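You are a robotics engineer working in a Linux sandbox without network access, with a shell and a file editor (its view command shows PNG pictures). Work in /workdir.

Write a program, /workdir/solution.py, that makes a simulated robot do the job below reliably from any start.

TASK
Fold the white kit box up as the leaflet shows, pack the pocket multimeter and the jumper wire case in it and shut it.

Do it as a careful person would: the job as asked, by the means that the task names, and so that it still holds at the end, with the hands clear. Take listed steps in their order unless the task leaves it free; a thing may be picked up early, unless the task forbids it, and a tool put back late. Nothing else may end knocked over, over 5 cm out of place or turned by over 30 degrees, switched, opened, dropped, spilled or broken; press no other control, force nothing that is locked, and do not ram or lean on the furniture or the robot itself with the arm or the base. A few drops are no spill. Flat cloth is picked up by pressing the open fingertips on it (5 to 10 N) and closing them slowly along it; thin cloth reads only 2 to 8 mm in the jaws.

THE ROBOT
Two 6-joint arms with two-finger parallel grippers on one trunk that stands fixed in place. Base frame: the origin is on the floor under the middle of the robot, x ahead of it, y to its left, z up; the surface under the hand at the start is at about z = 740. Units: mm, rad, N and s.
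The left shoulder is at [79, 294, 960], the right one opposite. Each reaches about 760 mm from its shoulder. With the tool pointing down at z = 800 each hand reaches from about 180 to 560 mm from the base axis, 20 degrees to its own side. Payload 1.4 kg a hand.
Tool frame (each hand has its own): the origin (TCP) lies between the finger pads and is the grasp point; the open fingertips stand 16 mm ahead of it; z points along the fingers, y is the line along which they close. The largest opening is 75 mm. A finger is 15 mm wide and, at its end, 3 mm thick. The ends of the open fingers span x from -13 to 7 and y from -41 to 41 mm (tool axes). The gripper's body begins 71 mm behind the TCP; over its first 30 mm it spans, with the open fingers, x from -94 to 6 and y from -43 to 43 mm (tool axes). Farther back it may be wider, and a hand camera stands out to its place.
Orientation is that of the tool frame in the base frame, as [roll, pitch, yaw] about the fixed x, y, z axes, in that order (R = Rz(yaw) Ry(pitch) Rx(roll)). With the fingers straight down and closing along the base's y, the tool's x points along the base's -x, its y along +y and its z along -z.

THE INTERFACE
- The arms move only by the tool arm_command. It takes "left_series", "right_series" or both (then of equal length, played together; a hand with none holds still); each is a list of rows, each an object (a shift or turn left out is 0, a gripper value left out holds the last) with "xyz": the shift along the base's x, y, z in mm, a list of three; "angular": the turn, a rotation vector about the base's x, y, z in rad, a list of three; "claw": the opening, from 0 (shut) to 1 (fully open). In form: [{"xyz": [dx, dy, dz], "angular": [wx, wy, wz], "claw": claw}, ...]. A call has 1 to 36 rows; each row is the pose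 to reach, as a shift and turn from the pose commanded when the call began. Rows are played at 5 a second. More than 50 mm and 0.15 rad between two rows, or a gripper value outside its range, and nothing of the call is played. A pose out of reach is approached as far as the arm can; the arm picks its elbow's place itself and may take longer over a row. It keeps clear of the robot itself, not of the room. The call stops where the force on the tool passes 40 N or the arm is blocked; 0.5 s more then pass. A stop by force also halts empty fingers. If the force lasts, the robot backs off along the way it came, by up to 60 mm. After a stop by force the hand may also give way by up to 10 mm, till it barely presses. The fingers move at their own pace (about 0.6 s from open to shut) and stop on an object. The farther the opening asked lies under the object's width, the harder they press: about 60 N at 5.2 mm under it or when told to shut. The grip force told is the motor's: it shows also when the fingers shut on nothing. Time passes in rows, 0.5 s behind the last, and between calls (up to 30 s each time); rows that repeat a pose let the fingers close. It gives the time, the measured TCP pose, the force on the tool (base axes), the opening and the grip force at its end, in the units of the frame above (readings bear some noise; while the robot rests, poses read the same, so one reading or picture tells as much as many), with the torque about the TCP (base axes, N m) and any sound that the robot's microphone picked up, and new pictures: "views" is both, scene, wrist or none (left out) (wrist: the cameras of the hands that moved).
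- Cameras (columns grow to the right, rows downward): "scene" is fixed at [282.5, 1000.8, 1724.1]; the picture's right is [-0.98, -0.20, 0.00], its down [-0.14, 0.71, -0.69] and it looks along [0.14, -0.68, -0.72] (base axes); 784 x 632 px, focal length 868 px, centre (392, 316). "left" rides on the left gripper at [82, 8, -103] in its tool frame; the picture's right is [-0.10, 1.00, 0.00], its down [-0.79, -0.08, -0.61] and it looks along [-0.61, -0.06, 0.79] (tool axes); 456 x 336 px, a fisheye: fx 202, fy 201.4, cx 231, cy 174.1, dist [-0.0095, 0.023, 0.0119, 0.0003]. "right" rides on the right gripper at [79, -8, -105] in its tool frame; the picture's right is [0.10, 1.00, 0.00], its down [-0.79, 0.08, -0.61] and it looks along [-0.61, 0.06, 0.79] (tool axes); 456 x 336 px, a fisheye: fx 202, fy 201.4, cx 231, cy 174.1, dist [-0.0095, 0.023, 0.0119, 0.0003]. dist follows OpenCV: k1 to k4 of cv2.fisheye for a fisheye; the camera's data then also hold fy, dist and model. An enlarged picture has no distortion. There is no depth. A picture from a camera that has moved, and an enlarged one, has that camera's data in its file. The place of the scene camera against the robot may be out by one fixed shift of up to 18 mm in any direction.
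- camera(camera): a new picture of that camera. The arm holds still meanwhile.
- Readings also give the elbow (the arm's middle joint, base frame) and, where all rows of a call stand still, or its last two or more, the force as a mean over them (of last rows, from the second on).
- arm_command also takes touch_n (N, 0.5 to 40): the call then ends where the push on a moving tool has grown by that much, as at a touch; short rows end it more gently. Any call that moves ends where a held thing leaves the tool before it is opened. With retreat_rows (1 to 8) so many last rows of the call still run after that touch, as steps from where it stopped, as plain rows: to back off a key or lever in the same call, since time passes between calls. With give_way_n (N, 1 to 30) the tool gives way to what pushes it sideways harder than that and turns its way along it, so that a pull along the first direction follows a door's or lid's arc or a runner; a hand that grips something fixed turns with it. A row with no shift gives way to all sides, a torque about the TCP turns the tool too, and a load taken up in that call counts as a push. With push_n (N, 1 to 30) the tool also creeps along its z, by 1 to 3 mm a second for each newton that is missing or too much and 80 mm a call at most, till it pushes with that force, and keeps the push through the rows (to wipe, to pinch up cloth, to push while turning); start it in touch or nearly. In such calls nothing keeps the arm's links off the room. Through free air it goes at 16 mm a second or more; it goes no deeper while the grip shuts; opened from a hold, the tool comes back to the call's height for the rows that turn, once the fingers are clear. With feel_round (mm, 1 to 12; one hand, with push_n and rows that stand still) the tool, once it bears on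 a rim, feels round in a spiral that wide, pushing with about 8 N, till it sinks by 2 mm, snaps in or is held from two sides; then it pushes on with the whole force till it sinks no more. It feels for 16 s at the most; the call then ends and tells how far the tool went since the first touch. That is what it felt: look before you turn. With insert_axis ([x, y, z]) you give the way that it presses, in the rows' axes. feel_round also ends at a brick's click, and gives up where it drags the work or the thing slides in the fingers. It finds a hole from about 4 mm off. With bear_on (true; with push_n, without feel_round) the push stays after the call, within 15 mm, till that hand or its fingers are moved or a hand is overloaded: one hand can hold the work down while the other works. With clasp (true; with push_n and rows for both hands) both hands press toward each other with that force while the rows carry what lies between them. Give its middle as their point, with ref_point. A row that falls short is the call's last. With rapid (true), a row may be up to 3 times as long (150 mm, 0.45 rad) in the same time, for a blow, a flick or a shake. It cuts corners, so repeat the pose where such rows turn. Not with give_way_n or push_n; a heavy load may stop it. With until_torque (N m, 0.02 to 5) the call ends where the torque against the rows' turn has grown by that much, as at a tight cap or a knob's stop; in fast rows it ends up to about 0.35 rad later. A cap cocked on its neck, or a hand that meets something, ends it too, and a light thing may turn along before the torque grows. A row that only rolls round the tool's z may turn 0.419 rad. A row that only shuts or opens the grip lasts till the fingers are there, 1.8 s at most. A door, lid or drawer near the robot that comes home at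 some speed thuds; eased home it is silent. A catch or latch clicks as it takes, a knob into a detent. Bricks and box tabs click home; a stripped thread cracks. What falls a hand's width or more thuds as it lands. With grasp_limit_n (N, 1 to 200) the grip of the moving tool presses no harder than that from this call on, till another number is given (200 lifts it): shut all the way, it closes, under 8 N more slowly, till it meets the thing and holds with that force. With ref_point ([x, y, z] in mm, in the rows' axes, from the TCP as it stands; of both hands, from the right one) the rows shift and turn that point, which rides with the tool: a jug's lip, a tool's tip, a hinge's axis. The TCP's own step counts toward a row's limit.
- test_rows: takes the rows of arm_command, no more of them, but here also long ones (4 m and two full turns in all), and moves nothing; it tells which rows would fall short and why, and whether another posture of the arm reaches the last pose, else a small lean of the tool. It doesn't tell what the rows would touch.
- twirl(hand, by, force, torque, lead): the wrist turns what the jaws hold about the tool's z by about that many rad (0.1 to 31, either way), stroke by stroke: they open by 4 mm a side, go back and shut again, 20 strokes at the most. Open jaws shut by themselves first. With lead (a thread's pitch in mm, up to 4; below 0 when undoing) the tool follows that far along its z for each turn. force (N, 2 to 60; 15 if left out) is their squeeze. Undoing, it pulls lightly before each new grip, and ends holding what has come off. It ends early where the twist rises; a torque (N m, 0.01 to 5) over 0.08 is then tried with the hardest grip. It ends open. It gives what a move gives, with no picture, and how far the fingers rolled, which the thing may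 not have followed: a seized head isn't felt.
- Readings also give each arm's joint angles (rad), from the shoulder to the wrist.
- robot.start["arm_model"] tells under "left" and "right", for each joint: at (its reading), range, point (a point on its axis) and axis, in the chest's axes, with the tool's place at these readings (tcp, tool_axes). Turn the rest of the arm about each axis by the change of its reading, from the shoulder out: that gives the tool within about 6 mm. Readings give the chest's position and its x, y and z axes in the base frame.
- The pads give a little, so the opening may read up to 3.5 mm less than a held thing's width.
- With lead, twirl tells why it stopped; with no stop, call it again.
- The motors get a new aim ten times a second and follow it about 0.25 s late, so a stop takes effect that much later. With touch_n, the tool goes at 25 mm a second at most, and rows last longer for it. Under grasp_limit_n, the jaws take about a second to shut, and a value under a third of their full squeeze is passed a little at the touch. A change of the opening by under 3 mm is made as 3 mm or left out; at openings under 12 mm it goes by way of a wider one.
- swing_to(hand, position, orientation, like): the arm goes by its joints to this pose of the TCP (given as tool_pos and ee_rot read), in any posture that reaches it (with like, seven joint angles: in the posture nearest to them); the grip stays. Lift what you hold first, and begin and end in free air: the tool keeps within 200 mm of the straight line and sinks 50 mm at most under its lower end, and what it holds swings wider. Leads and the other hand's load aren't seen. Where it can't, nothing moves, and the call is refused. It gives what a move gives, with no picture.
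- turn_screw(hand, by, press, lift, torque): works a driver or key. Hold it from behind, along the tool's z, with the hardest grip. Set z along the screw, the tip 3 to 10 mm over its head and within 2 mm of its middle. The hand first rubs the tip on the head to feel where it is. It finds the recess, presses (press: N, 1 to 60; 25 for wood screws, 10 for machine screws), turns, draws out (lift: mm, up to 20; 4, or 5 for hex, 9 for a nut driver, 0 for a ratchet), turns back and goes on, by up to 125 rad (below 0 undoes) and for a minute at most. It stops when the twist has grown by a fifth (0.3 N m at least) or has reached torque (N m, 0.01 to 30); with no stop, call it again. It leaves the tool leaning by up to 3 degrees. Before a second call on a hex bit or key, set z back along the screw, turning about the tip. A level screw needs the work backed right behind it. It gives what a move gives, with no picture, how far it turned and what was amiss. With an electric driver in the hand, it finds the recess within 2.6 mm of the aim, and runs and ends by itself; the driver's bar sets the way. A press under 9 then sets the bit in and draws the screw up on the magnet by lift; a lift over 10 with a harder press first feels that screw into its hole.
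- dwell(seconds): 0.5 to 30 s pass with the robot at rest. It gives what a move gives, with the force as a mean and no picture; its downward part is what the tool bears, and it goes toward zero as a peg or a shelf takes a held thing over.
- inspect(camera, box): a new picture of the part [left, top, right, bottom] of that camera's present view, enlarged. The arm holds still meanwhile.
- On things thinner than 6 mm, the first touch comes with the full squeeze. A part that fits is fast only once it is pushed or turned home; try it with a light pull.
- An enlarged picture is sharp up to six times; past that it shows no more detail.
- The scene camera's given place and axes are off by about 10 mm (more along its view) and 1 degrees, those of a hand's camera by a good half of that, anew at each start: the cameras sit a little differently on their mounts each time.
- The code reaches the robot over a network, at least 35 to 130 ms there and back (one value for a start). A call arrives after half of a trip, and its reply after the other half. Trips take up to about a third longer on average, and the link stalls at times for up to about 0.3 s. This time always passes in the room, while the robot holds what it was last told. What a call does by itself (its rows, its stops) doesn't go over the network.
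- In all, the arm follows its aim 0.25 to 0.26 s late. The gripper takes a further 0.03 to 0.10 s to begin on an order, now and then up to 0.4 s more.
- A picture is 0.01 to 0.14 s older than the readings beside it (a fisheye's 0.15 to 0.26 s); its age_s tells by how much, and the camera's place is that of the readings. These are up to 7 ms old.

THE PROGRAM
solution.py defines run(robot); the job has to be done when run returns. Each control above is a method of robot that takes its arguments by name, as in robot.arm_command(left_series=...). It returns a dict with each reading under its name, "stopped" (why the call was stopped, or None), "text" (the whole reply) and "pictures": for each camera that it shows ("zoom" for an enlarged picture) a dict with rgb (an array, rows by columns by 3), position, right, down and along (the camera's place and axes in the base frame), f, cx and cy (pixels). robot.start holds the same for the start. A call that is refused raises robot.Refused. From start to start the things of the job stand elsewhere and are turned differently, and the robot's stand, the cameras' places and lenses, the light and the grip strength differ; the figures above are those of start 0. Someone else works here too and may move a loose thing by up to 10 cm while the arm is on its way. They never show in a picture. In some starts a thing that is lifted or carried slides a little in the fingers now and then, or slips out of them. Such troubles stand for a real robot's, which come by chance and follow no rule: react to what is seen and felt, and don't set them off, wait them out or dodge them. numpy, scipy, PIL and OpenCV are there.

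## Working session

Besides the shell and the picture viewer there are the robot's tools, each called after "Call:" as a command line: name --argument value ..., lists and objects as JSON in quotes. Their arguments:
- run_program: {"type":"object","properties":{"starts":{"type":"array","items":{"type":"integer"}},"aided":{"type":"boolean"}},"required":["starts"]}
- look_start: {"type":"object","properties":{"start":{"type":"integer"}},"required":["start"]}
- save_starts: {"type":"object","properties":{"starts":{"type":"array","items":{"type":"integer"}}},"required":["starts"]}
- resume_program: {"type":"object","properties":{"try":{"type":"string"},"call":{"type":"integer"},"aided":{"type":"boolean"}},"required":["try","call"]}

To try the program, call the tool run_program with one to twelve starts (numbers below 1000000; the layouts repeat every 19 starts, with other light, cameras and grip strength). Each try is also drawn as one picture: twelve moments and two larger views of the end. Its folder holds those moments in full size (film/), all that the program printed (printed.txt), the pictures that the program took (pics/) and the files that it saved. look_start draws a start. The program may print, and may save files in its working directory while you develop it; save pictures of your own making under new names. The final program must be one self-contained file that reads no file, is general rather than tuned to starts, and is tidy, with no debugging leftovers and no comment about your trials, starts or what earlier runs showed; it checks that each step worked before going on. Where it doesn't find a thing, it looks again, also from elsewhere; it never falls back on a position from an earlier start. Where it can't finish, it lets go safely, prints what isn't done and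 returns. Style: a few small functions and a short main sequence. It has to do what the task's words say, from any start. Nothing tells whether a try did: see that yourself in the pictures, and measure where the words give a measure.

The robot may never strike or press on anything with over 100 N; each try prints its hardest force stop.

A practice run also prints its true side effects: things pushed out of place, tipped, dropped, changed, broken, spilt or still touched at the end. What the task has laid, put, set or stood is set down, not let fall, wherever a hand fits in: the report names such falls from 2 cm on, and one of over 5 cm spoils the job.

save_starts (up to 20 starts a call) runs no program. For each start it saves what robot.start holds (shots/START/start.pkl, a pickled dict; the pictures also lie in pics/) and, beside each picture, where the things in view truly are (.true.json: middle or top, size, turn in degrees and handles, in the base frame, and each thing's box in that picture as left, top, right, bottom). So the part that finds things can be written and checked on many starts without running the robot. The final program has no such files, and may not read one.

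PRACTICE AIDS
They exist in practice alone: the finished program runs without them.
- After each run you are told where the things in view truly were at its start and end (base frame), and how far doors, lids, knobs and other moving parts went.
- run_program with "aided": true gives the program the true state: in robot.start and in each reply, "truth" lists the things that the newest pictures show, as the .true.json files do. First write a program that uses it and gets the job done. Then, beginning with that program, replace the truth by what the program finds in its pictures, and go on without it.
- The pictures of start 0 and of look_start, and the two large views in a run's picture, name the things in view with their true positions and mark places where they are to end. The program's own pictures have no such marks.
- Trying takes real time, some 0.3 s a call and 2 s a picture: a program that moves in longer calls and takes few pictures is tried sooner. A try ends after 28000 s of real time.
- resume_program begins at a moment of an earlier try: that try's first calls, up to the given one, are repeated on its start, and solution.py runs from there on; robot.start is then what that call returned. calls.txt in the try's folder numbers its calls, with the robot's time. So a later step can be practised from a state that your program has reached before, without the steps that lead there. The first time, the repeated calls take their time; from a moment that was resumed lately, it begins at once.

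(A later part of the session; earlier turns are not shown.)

```bash
cd /workdir; wc -l src/*.py; cat src/d_folding.py
```

```text
  322 src/a_geometry.py
  277 src/b_motion.py
  457 src/c_vision.py
  489 src/d_folding.py
  192 src/e_packing.py
  165 src/f_job.py
 1902 total


# ---------------------------------------------------------------- folding

class Grasp(NamedTuple):
    """A way to come at a panel: with which hand, where along its crease, slanted how far and which way round."""
    hand: str
    along: float
    skew: float
    flip: int

    def step(self, crease, point, lean, width, finger=0, force=np.zeros(3)):
        """The fingers parallel to a panel folded by lean, with a fingertip (1 inner, -1 outer, 0 both) at the point."""
        out, slant = ray(lean), ray(self.skew)
        z = -out * slant[0] + Z * slant[1]
        x = self.flip * (out * slant[1] + Z * slant[0])
        axes = np.array([x, cross(z, x), z]).T
        corner = np.interp(x @ out, (-0.1, 0.1), (5, -8)) if abs(self.skew) < 45 else TIP[0]
        tip = np.array([corner, finger * width / 2 * (axes[:, 1] @ ray(lean + 90)), TIP[2]])
        return Step(crease @ pose(axes, point + self.along * Z - axes @ tip), width, force, tip)

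    def astride(self, crease, angle, radius, width, force=np.zeros(3)):
        return self.step(crease, radius * ray(angle), angle, width, force=force)


def grasps(hands, alongs, skews, cheap_skew=8):
    middle = np.mean(alongs)
    return [(skew / cheap_skew + abs(along - middle) / 30, Grasp(hand, along, sign * skew, -sign))
            for hand in hands for along in alongs for skew in skews for sign in (1, -1)]


def approach(rig, hand, steps, choice):
    """Go to the first of the steps, look at the box from there, and work the steps out anew."""
    rig.worker = hand
    rig.travel(hand, steps(choice)[0][0])
    look(rig, hand)
    return steps(choice)


def touching(axes, point, toward, width=0, force=0):
    """The step in which the shut fingertips, coming along `toward`, touch a face at the point and push on it."""
    corners = np.array([(x, y, 16) for x in (-8, 5) for y in (-3, 3)])
    reach = corners @ axes.T @ toward
    tip = corners[reach > reach.max() - 1].mean(0)
    return Step(pose(axes, point - axes @ tip), width, force * toward, tip)


HOLDING_PLACES = {'left': [('base', 50), ('back wall', 108), ('lid', 165)],
                  'right': [*(('base', y) for y in (50, 25, 0, -25, -60)), ('front wall', -108), ('inner wall', -158)]}


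def holds(rig, hand, force=18):
    """Ways for a hand to press the box down where it lies flat, leaning out of the other hand's way."""
    away = heading(rig.box.frame) + 90 * SIDE[hand]
    places = [(abs(x) / 30 + abs(y - 50) / 30, apply(rig.box.frames[panel], (x, y, CARD)))
              for panel, y in HOLDING_PLACES[hand] for x in (0, -45, 45)]
    return [(cost + (45 - tilt) / 5 + abs(swing) / 15 + abs(abs(roll) - 90) / 15,
             touching(pointing(away + swing, tilt, roll), place, -Z, force=force))
            for cost, place in places if place[2] < TABLE + CARD + 1.5 and on_top(rig.table, place) > 10
            for swing in (0, -30, 30) for tilt in (45, 35, 25) for roll in (90, -90, 55, -55, 125, -125)]


def room_while_held(rig, hands, moving, sweep):
    """A function that tells the room that a hand has for its steps, with the other one holding the box."""
    stands = {other(hand): [rig.arms[hand].bulk([step]) for _, step in holds(rig, hand)
                            if rig.alone(hand, [step], also=sweep) > 6] for hand in map(other, hands)}

    def room(hand, steps):
        own, bulk, between = rig.alone(hand, steps, moving=[moving]), rig.arms[hand].bulk(steps), -9
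        for stand in stands[hand] if own > -2 else ():
            between = max(between, apart(bulk, stand))
            if between > min(own, 20):
                break
        return own if own < -2 else min(own, between)

    return room


def hold(rig, hand, work, sweep=()):
    """A hand presses the box down where it leaves room for the other hand's steps and for what they sweep along."""
    arm, mate = rig.arms[hand], rig.arms[other(hand)].bulk(work)
    if not rig.idle(hand) and rig.clearance(hand, [arm.step], mate=mate, also=sweep) > 4:
        return
    step = best_of('hold the box', holds(rig, hand), lambda s: min(
        rig.clearance(hand, [s], mate=mate, also=sweep), rig.alone(hand, [s, s.lifted(60)])))
    rig.give_way(other(hand), [step.lifted(30), step])
    rig.travel(hand, step.lifted(60))
    rig.move(hand, [step.lifted(10)], pace=20, squeeze=FIRM)
    rig.move(hand, [step.lifted(-4)], pace=4)
    rig.move(hand, [step], pace=16)


class Edge(NamedTuple):
    """A panel's free edge: how far it lies from the crease, where along it and by which hands it may be taken."""
    depth: float
    alongs: tuple
    hands: tuple
    moment: float = 130  # what it takes to fold the crease, in N mm
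    rock: float = 26  # by how many degrees the hand rocks to lift the edge


EDGES = {'right side': Edge(47, (-40, 0, 40), HANDS), 'left side': Edge(47, (-40, 0, 40), HANDS),
         'wall top': Edge(50.5, (-15, 0, 15), ('right',), rock=34), 'lid flap': Edge(38.3, (-30, 0, 30), ('left',)),
         'right lid wing': Edge(38.2, (50, 65, 80), ('left',), 85), 'left lid wing': Edge(38.2, (-50, -65, -80), ('left',), 85)}


def nip(rig, name, gap=6, force=22):
    """Raise a flat panel's edge off the table: one finger pins the card inside the crease, the other lifts the edge.

    The first lift is slow, as only the very fingertip has hold. The second one gets lower under the edge."""
    depth, alongs, hands, _, rock = EDGES[name]
    width = min(depth + gap + 20, WIDEST - 2)
    pin, level = np.array([depth + gap - width, CARD / 2, 0]), 90 - np.degrees(CARD / width)

    def pressing(grasp, lean, opening, share=0):
        """The outer finger bears this share of the force."""
        step = grasp.step(rig.box.crease(name), pin, level + lean, opening, 1, -force * Z)
        return step._replace(at=step.at * (1, 1 - 2 * share, 1))

    def steps(grasp):
        down = pressing(grasp, -1, width, 0.3)
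        return [down.lifted(50), down.lifted(8), down.lifted(-5), down], [pressing(grasp, rock, depth + 5)]

    def shutting(*leans, share=0):
        return [pressing(grasp, lean, width - gap - max(lean - 10, 0) / 4, share)._replace(width=0) for lean in leans]

    def lift(pace):
        rig.move(hand, [down._replace(width=min(arm.width + 3, width))], pace=12)
        for _ in range(3):
            before = arm.width
            rig.play(hand, shutting(-1, share=0.3), pace=14, rest=2, squeeze=10)
            if before - 1.5 < arm.width or arm.width < width - gap - 3:
                break
        peek(rig, ' closed', hand)
        for leans, rest in (((2, 10), 0), ((18, rock), 8)):
            if arm.width > depth - 12:
                rig.play(hand, shutting(*leans), pace, rest)
        held = arm.width > depth - 12
        peek(rig, 'rocked', hand)
        rig.play(hand, [arm.step._replace(width=min(arm.width + 12, WIDEST))], rest=1)
        return held

    def room(grasp):
        outer_finger = apply(rig.box.crease(name), (depth + gap, 0, grasp.along))
        return min(rig.alone(grasp.hand, sum(steps(grasp), [])), 3 * on_top(rig.table, outer_finger) - 12)

    grasp = best_of('raise the ' + name, grasps(hands, alongs, (0, 12, 24), 2), room)
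    hand, arm = grasp.hand, rig.arms[grasp.hand]
    if len(hands) == 1:
        hold(rig, other(hand), sum(steps(grasp), []))
    else:
        rig.park(other(hand))
    (above, near, landing, down), _ = approach(rig, hand, steps, grasp)
    rig.move(hand, [above, near], pace=20, rest=1, squeeze=FIRM)
    rig.settle(hand)
    rig.move(hand, [landing], pace=4)
    angle = 22 if lift(4) and lift(8) else 8
    rig.move(hand, [arm.step.lifted(0), arm.step.lifted(45)], pace=20)
    rig.belief.expect({name: angle / 4, 'inner wall': angle * 0.7} if name == 'wall top' else {name: angle})


def pinching(grasp, crease, depth, now, lean=84):
    """Steps that take a raised edge between the jaws: the outer pad carries it up while they close."""
    bite = min(depth * ray(now)[1] - 2, 15)
    ready = grasp.step(crease, depth * ray(now) - bite * ray(lean) + 9 * X, lean, 56, -1)
    closing, inward = [], -crease[:3, 0]
    for width in (32, 20, 11, 3):
        angle = max(now, lean - np.degrees(np.arctan2(width - 3, bite)))
        step = grasp.step(crease, depth * ray(angle) - bite * ray(lean) - ray(lean + 90), lean, width, -1)
        closing.append(step._replace(width=0, force=(2 * inward - 2 * Z) * (width > 11)))
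    return [ready.back(55), ready.back(8), ready, ready.moved(11 * inward)._replace(force=2 * inward)], closing, depth - bite


def grip_card(rig, hand):
    if not 1 < rig.grip(hand, 0) < 9:
        raise Failed('the jaws missed the card')


def release(rig, hand, leaving):
    rig.move(hand, leaving[:1], rest=2)
    rig.move(hand, leaving[1:], pace=20)


def pinch(rig, hand, opened, closing):
    rig.move(hand, opened[:2], pace=20)
    rig.move(hand, opened[2:3], pace=4)
    rig.settle(hand, 1.5)
    rig.move(hand, opened[3:], pace=6)
    rig.move(hand, closing[:1], pace=50, rest=7, squeeze=14)
    rig.move(hand, closing[1:], pace=4)
    rig.arms[hand].trim *= 0
    grip_card(rig, hand)
    peek(rig, ' pinched', hand)


def swinging(grasp, crease, start, end, radius, moment=0):
    return [grasp.astride(crease, angle, radius, 0, moment / radius * crease[:3, :3] @ ray(angle + 90))
            for angle in np.linspace(start, end, 2 + int(abs(end - start) / 10))]


def bend(rig, name, peak, force):
    """Take a raised panel between the jaws and crease it far enough over that it springs back to about upright."""
    depth, alongs, hands, moment, _ = EDGES[name]
    radius, sweep = depth - 12, rig.box.sweep(name, (60, 90, 120, 150))
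    room = room_while_held(rig, hands, name, sweep)

    def steps(grasp):
        crease = rig.box.crease(name)

        def pressing(angle, lean, width, push):
            total = moment / radius * ray(angle + 90) * (angle > 120) - push * ray(90 - 0.3 * force)
            return grasp.step(crease, radius * ray(angle) + CARD / 2 * ray(angle - 90), lean, width, -1, crease[:3, :3] @ total)

        opened, closing, bitten = pinching(grasp, crease, depth, rig.box.angles[name])
        down = [pressing(125, 123, 15, 0), pressing(141, 112, 15, force / 4), pressing((141 + peak) / 2, 101, 22, force * 0.6),
                pressing(peak, 92, 22, force)]
        back = [pressing(140, 92, 26, 0), pressing(115, 92, 30, 0), pressing(0.53 * peak, 92, 34, 0)]
        return opened, closing, swinging(grasp, crease, 85, 124, bitten, moment), down, back + [back[-1].back(50)]

    grasp = best_of('bend the ' + name, grasps(hands, alongs, (0, 15, 25, 35)),
                    lambda g: room(g.hand, sum(steps(g), [])[::2]))
    hand = grasp.hand
    hold(rig, other(hand), sum(steps(grasp), [])[::2], sweep)
    opened, closing, over, down, back = approach(rig, hand, steps, grasp)
    rig.belief.expect({name: 45})
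    pinch(rig, hand, opened, closing)
    rig.move(hand, over, pace=20)
    rig.move(hand, down[:1], pace=50, rest=1)
    peek(rig, 'in', hand)
    rig.move(hand, down[1:], pace=10)
    rig.wait(7)
    peek(rig, 'peak', hand)
    rig.arms[hand].trim *= 0
    rig.move(hand, back, pace=14)
    rig.belief.expect({name: 0.59 * peak, **{ear: -15 for ear, panel in PANELS.items() if panel.parent == name}})


def bend_flap(rig, name, peak=129):
    """Crease the flap so that it rests short of square, to spring against the front wall and hold the lid shut."""
    depth, alongs, (hand,), *_ = EDGES[name]

    def steps(grasp):
        crease = rig.box.crease(name)
        opened, closing, radius = pinching(grasp, crease, depth, rig.box.angles[name])
        back = swinging(grasp, crease, peak, 0.62 * peak, radius)
        loose = back[-1]._replace(width=30)
        return opened, closing, swinging(grasp, crease, 85, peak, radius), back, [loose, loose.back(50)]

    grasp = best_of('bend the flap', grasps([hand], alongs, (0, 15, 25)),
                    lambda g: rig.alone(hand, sum(steps(g), [])[::2], moving=[name]))
    hold(rig, other(hand), sum(steps(grasp)[:3], []), rig.box.sweep(name, (90, peak)))
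    opened, closing, over, back, leaving = approach(rig, hand, steps, grasp)
    rig.belief.expect({name: 45})
    pinch(rig, hand, opened, closing)
    rig.move(hand, over, pace=20)
    rig.settle(hand, 3)
    rig.wait(7)
    peek(rig, 'peak', hand)
    rig.arms[hand].trim *= 0
    rig.move(hand, back, pace=20)
    release(rig, hand, leaving)
    rig.belief.expect({name: 0.59 * peak})


def fold_ear(rig, name, radius=39):
    """Take an ear between the jaws from above, and roll it round its upright crease.

    It is lifted a little meanwhile, so that its tip passes over the slot in the base."""
    hand, side = 'right' if 'front' in name else 'left', PANELS[name].parent
    up, sweep = np.sign(rig.box.crease(name)[2, 2]), rig.box.sweep(name, (90, 120, 150))
    room = room_while_held(rig, [hand], side, sweep)

    def steps(choice):
        grasp, ahead, peak = choice
        crease, now = rig.box.crease(name), rig.box.angles[name]
        opened = grasp.step(crease, radius * ray(now), now + ahead, 44)
        lean = ray(max(rig.box.angles[side] - 82, 0))[1]
        over, back = ([step.moved(lean * max((step.pose[:3, 3] - crease[:3, 3]) @ crease[:3, 1], 0) * Z)
                       for step in swinging(grasp, crease, *ends, radius)] for ends in ((now + ahead, peak), (peak, 0.58 * peak)))
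        loose = back[-1]._replace(width=24)
        return [opened.back(35), opened], over, back, [loose, loose.back(35)]

    options = [(abs(slant) / 5 + ahead / 4 + (peak < 150) * 20 + (150 - peak) / 4,
                (Grasp(hand, 27 * up, -up * (90 + slant), flip), ahead, peak))
               for slant in (0, -8, 8, -15, 15, -22) for flip in (1, -1) for ahead in (0, 20, 40, 55) for peak in (150, 135, 120, 90)
               if peak > min(1.7 * rig.box.angles[name] + 10, 149)]
    choice = best_of('fold the ' + name, options, lambda c: room(hand, sum(steps(c), [])[::2]))
    hold(rig, other(hand), sum(steps(choice), [])[::2], sweep)
    coming, over, back, leaving = approach(rig, hand, steps, choice)
    rig.move(hand, coming, pace=15)
    rig.move(hand, over[:1], pace=5, squeeze=FIRM)
    grip_card(rig, hand)
    rig.move(hand, over[1:], pace=25)
    rig.wait(6)
    peek(rig, 'peak', hand)
    jammed = rig.arms[hand].width > 7
    rig.move(hand, back, pace=25)
    release(rig, hand, leaving)
    rig.belief.expect({name: 0.585 * (94 if jammed else choice[2])}, 3)


def rolled(wall, top):
    """The front wall at one angle, and another shared by the two creases at that wall's top."""
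    return {'front wall': wall, 'wall top': top / 2, 'inner wall': top / 2}


def front_edge_height(box):
    return apply(box.frames['inner wall'], (0, -179, 0))[2] - TABLE


def raise_front(rig, name):
    """Take the inner wall by its edge and draw the front wall up against the ears."""
    def steps(grasp):
        box, crease = rig.box, rig.box.crease('wall top')
        edge = apply(inverse(crease) @ box.frames['inner wall'], (0, -179, CARD / 2))
        opened, closing, radius = pinching(grasp, crease, np.hypot(*edge[:2]), np.degrees(np.arctan2(edge[1], edge[0])))

        def at(wall, top, force):
            return grasp.astride(box.folded(rolled(wall, top)).crease('inner wall'), top / 2, radius - 3, 0, force)

        up = [at(wall, 82 - wall * 0.8, wall / 25 * box.frame[:3, :3] @ (0, ray(wall)[1], ray(wall)[0]))
              for wall in np.linspace(0, 88, 8)]
        loose = at(54, 14, 0 * Z)._replace(width=30)
        return opened, closing, up, [at(70, 14, 0 * Z), at(54, 14, 0 * Z)], [loose, loose.back(50)]

    grasp = best_of('raise the ' + name, grasps(['right'], (-15, 0, 15), (0, 15, 25)),
                    lambda g: rig.alone('right', sum(steps(g), [])[::2], moving=[name]))
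    hold(rig, 'left', sum(steps(grasp), [])[::2])
    opened, closing, up, back, leaving = approach(rig, 'right', steps, grasp)
    rig.belief.expect(rolled(5, 40))
    pinch(rig, 'right', opened, closing)
    rig.move('right', up, pace=12)
    rig.wait(6)
    peek(rig, 'peak', 'right')
    rig.move('right', back, pace=12)
    release(rig, 'right', leaving)
    rig.belief.expect(rolled(50, 24))


def roll_over(rig):
    """One finger rolls the inner wall over the ears, the other backs the front wall; then they squeeze both."""
    def steps(grasp):
        box, crease = rig.box, rig.box.crease('front wall')
        curl = np.clip((box.angles['wall top'] + box.angles['inner wall'] - 35) / 65, 0, 1)  # from an earlier roll

        def at(inward, height, width, lean=90, push=(0, 0)):
            return grasp.step(crease, np.array([-inward, height, 0]), lean, width, 1, -crease[:3, :3] @ (*push, 0))

        def behind(wall, off, lean):
            inner = inverse(crease) @ box.folded({'front wall': wall}).frames['inner wall']
            outward, height, _ = apply(inner, (0, -163.3, CARD / 2 - off))
            return at(-outward, height, 56 - 8 * curl, lean - 30 * curl)

        near = behind(box.angles['front wall'], 24, 75)
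        over = [behind(box.angles['front wall'], 10, 75), behind(70, 9, 85), behind(90, 6, 90)]
        over += [at(28, 63 - 12 * curl, 56 - 16 * curl, 90 - 28 * curl, (1, 4)),
                 at(30, 48 - 4 * curl, 56 - 14 * curl, 90 - 18 * curl, (1, 6)), at(29, 36, 48 - 8 * curl, push=(0, 7))]
        down = [at(24, 26, 28, push=(0, 7)), at(16, 12, 19, push=(0, 5)), at(8, 8, 11, push=(0, 2))]
        down = [step._replace(width=0) for step in down]
        return [near.back(60), near], over, down, [down[-1]._replace(force=-15 * Z)]

    def room(grasp):
        way, shut = sum(steps(grasp), []), rig.box.folded(rolled(90, 180))
        mate = rig.arms['right'].bulk(way[-1:])
        return min(rig.alone('right', way[:-2], moving=['front wall']),
                   max(rig.clearance('left', [step.lifted(4), step], shut, mate=mate) for _, step in props(rig)[::5]))

    grasp = best_of('roll the wall over', grasps(['right'], (-45, 0, 45), (0, 12, 24), 3), room)
    hold(rig, 'left', sum(steps(grasp), []))
    coming, over, squeezing, holding = approach(rig, 'right', steps, grasp)
    rig.belief.expect(rolled(55, 100), 15)
    rig.move('right', coming, pace=20)
    rig.move('right', over, pace=10)
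    peek(rig, 'over', 'right')
    rig.move('right', squeezing[:1], pace=10, rest=3, squeeze=10)
    rig.move('right', squeezing[1:], pace=6, rest=6, squeeze=FIRM)
    rig.move('right', holding, pace=14)
    peek(rig, 'squeezed', 'right')
    if not 6 < rig.arms['right'].width < 16:
        raise Failed('the inner wall did not come down')
    rig.belief.expect({'front wall': 90, 'wall top': 60, 'inner wall': 120}, 4)


def props(rig, opening=14):
    """Ways for the left hand to stand one fingertip on the base, with the other against the inner wall."""
    options = []
    for swing, tilt, roll, x in itertools.product((0, -20, 20), (45, 55, 35), (90, -90), (0, -45, 45)):
        axes = pointing(heading(rig.box.frame) + 90 + swing, tilt, roll)
        corners = np.array([(a, b * (opening / 2 + 3), 16) for a in (-8, 5) for b in (-1, 1)])
        local = corners @ axes.T @ rig.box.frame[:3, :3]
        lowest = corners[np.argsort(local[:, 2])[:2]].mean(0)
        place = apply(rig.box.frame, (x, -73.3 - local[:, 1].min(), CARD - local[:, 2].min()))
        options.append((abs(swing) / 5 + abs(tilt - 45) / 3, Step(pose(axes, place), opening, -20 * Z, lowest)))
    return options


def prop(rig):
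    """The left hand takes the inner wall over from the right one, and holds the base down beside it."""
    inward = rig.box.frame[:3, 1]

    def steps(number):
        step = props(rig)[number][1]
        return ([step.lifted(25).moved(50 * inward), step.lifted(6).moved(12 * inward)],
                [step.lifted(4)._replace(force=-3 * inward), step._replace(force=-3 * inward - 3 * Z)],
                [step._replace(force=-3 * inward + step.force)])

    number = best_of('prop the inner wall', [(cost, k) for k, (cost, _) in enumerate(props(rig))],
                     lambda k: rig.clearance('left', sum(steps(k), [])[::2]))
    coming, against, pressing = approach(rig, 'left', steps, number)
    rig.move('left', coming, pace=15)
    rig.move('left', against, pace=4)
    rig.move('left', pressing, pace=16)
    peek(rig, 'propped', 'left')


def press_home(rig):
    """Press on the front wall's top, and spread the left fingers against the inner wall, till its tabs click."""
    def steps(choice):
        x, azimuth, tilt, roll = choice
        axes = pointing(heading(rig.box.frame) + azimuth, tilt, roll - azimuth)
        step = Step(pose(axes, apply(rig.box.frame, (x, -72.5, 53)) - axes @ TIP), 0, -28 * Z)
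        return [step.lifted(30), step.lifted(8)], [step]

    def spread(widths):
        for width in widths:
            if not rig.clicks:
                rig.move('left', [rig.arms['left'].step._replace(width=width)], rest=2)
                peek(rig, 'push', 'left')

    loose = rig.arms['right'].step.lifted(0)._replace(width=40)
    rig.move('right', [loose], rest=2, squeeze=FIRM)
    rig.move('right', [loose.lifted(75)], pace=20)
    options = [(tilt / 3 + abs(x) / 30 + abs(abs(roll) - 90) / 10, (x, azimuth, tilt, roll))
               for tilt, azimuth in ((0, 0), (15, -45), (15, -135), (25, 180), (25, 0))
               for roll in (90, -90, 55, -55, 125, -125) for x in (0, -45, 45)]
    choice = best_of('press the wall home', options, lambda c: rig.clearance('right', sum(steps(c), [])[::2]))
    coming, (middle,) = approach(rig, 'right', steps, choice)
    rig.move('right', coming, pace=10)
    for offset, force in ((0, 24), (3, 28), (-3, 28), (6, 28), (1, 32), (-6, 28)):
        step = middle.moved(offset * rig.box.frame[:3, 1])
        rig.move('right', [step.lifted(8)], pace=10)
        rig.settle('right', 1.5)
        rig.move('right', [step._replace(force=-3 * Z)], pace=4)
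        rig.move('right', [step._replace(force=-force * Z)], pace=12)
        peek(rig, 'press', 'right')
        spread((18, 22, 16, 26, 14))
        rig.move('right', [step.lifted(0), step.lifted(8)], pace=20)
        if rig.clicks:
            break
    rig.move('right', [step.lifted(60)], pace=20)
    rig.move('left', [rig.arms['left'].step._replace(width=14)], rest=2)
    rig.move('left', [rig.arms['left'].step.lifted(0), rig.arms['left'].step.back(60)], pace=20)


def lock_front(rig, name):
    rig.clicks = 0
    roll_over(rig)
    prop(rig)
    press_home(rig)
    rig.belief.expect({name: 89, 'wall top': 78, 'inner wall': 101} if rig.clicks else rolled(60, 105), 5)


def raise_lid(rig, name):
    """Take the lid by a wing and draw the back wall up against the ears."""
    def steps(choice):
        box, (wing, grasp) = rig.box, choice

        def at(wall, lid, force=0):
            raised = box.folded({name: wall, 'lid': lid})
            return grasp.astride(raised.crease(wing), box.angles[wing], 25, 0, force * raised.frames['lid'][:3, 2])

        up = [at(wall, wall / 12, wall / 90) for wall in np.linspace(box.angles[name], 64, 9)]
        opened, loose = up[0]._replace(width=40), at(38, 0)._replace(width=30)
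        return [opened.back(50), opened], up, [at(50, 0), at(38, 0)], [loose, loose.back(45)]

    options = [(abs(skew - 35) / 8, (wing, Grasp('left', side * along, side * skew, flip)))
               for wing, side in (('right lid wing', 1), ('left lid wing', -1))
               for along in (40, 60) for skew in (30, 38, 46) for flip in (1, -1)]
    choice = best_of('raise the lid', options, lambda c: rig.alone('left', sum(steps(c), [])[::2], moving=[name]))
    hold(rig, 'right', steps(choice)[1], rig.box.sweep(name, (45, 75)))
    coming, up, back, leaving = approach(rig, 'left', steps, choice)
    rig.move('left', coming, pace=12)
    grip_card(rig, 'left')
    rig.move('left', up, pace=20)
    rig.wait(6)
    peek(rig, 'peak', 'left')
    rig.move('left', back, pace=20)
    release(rig, 'left', leaving)
    rig.belief.expect({name: 24, 'lid': 0}, 5)
```

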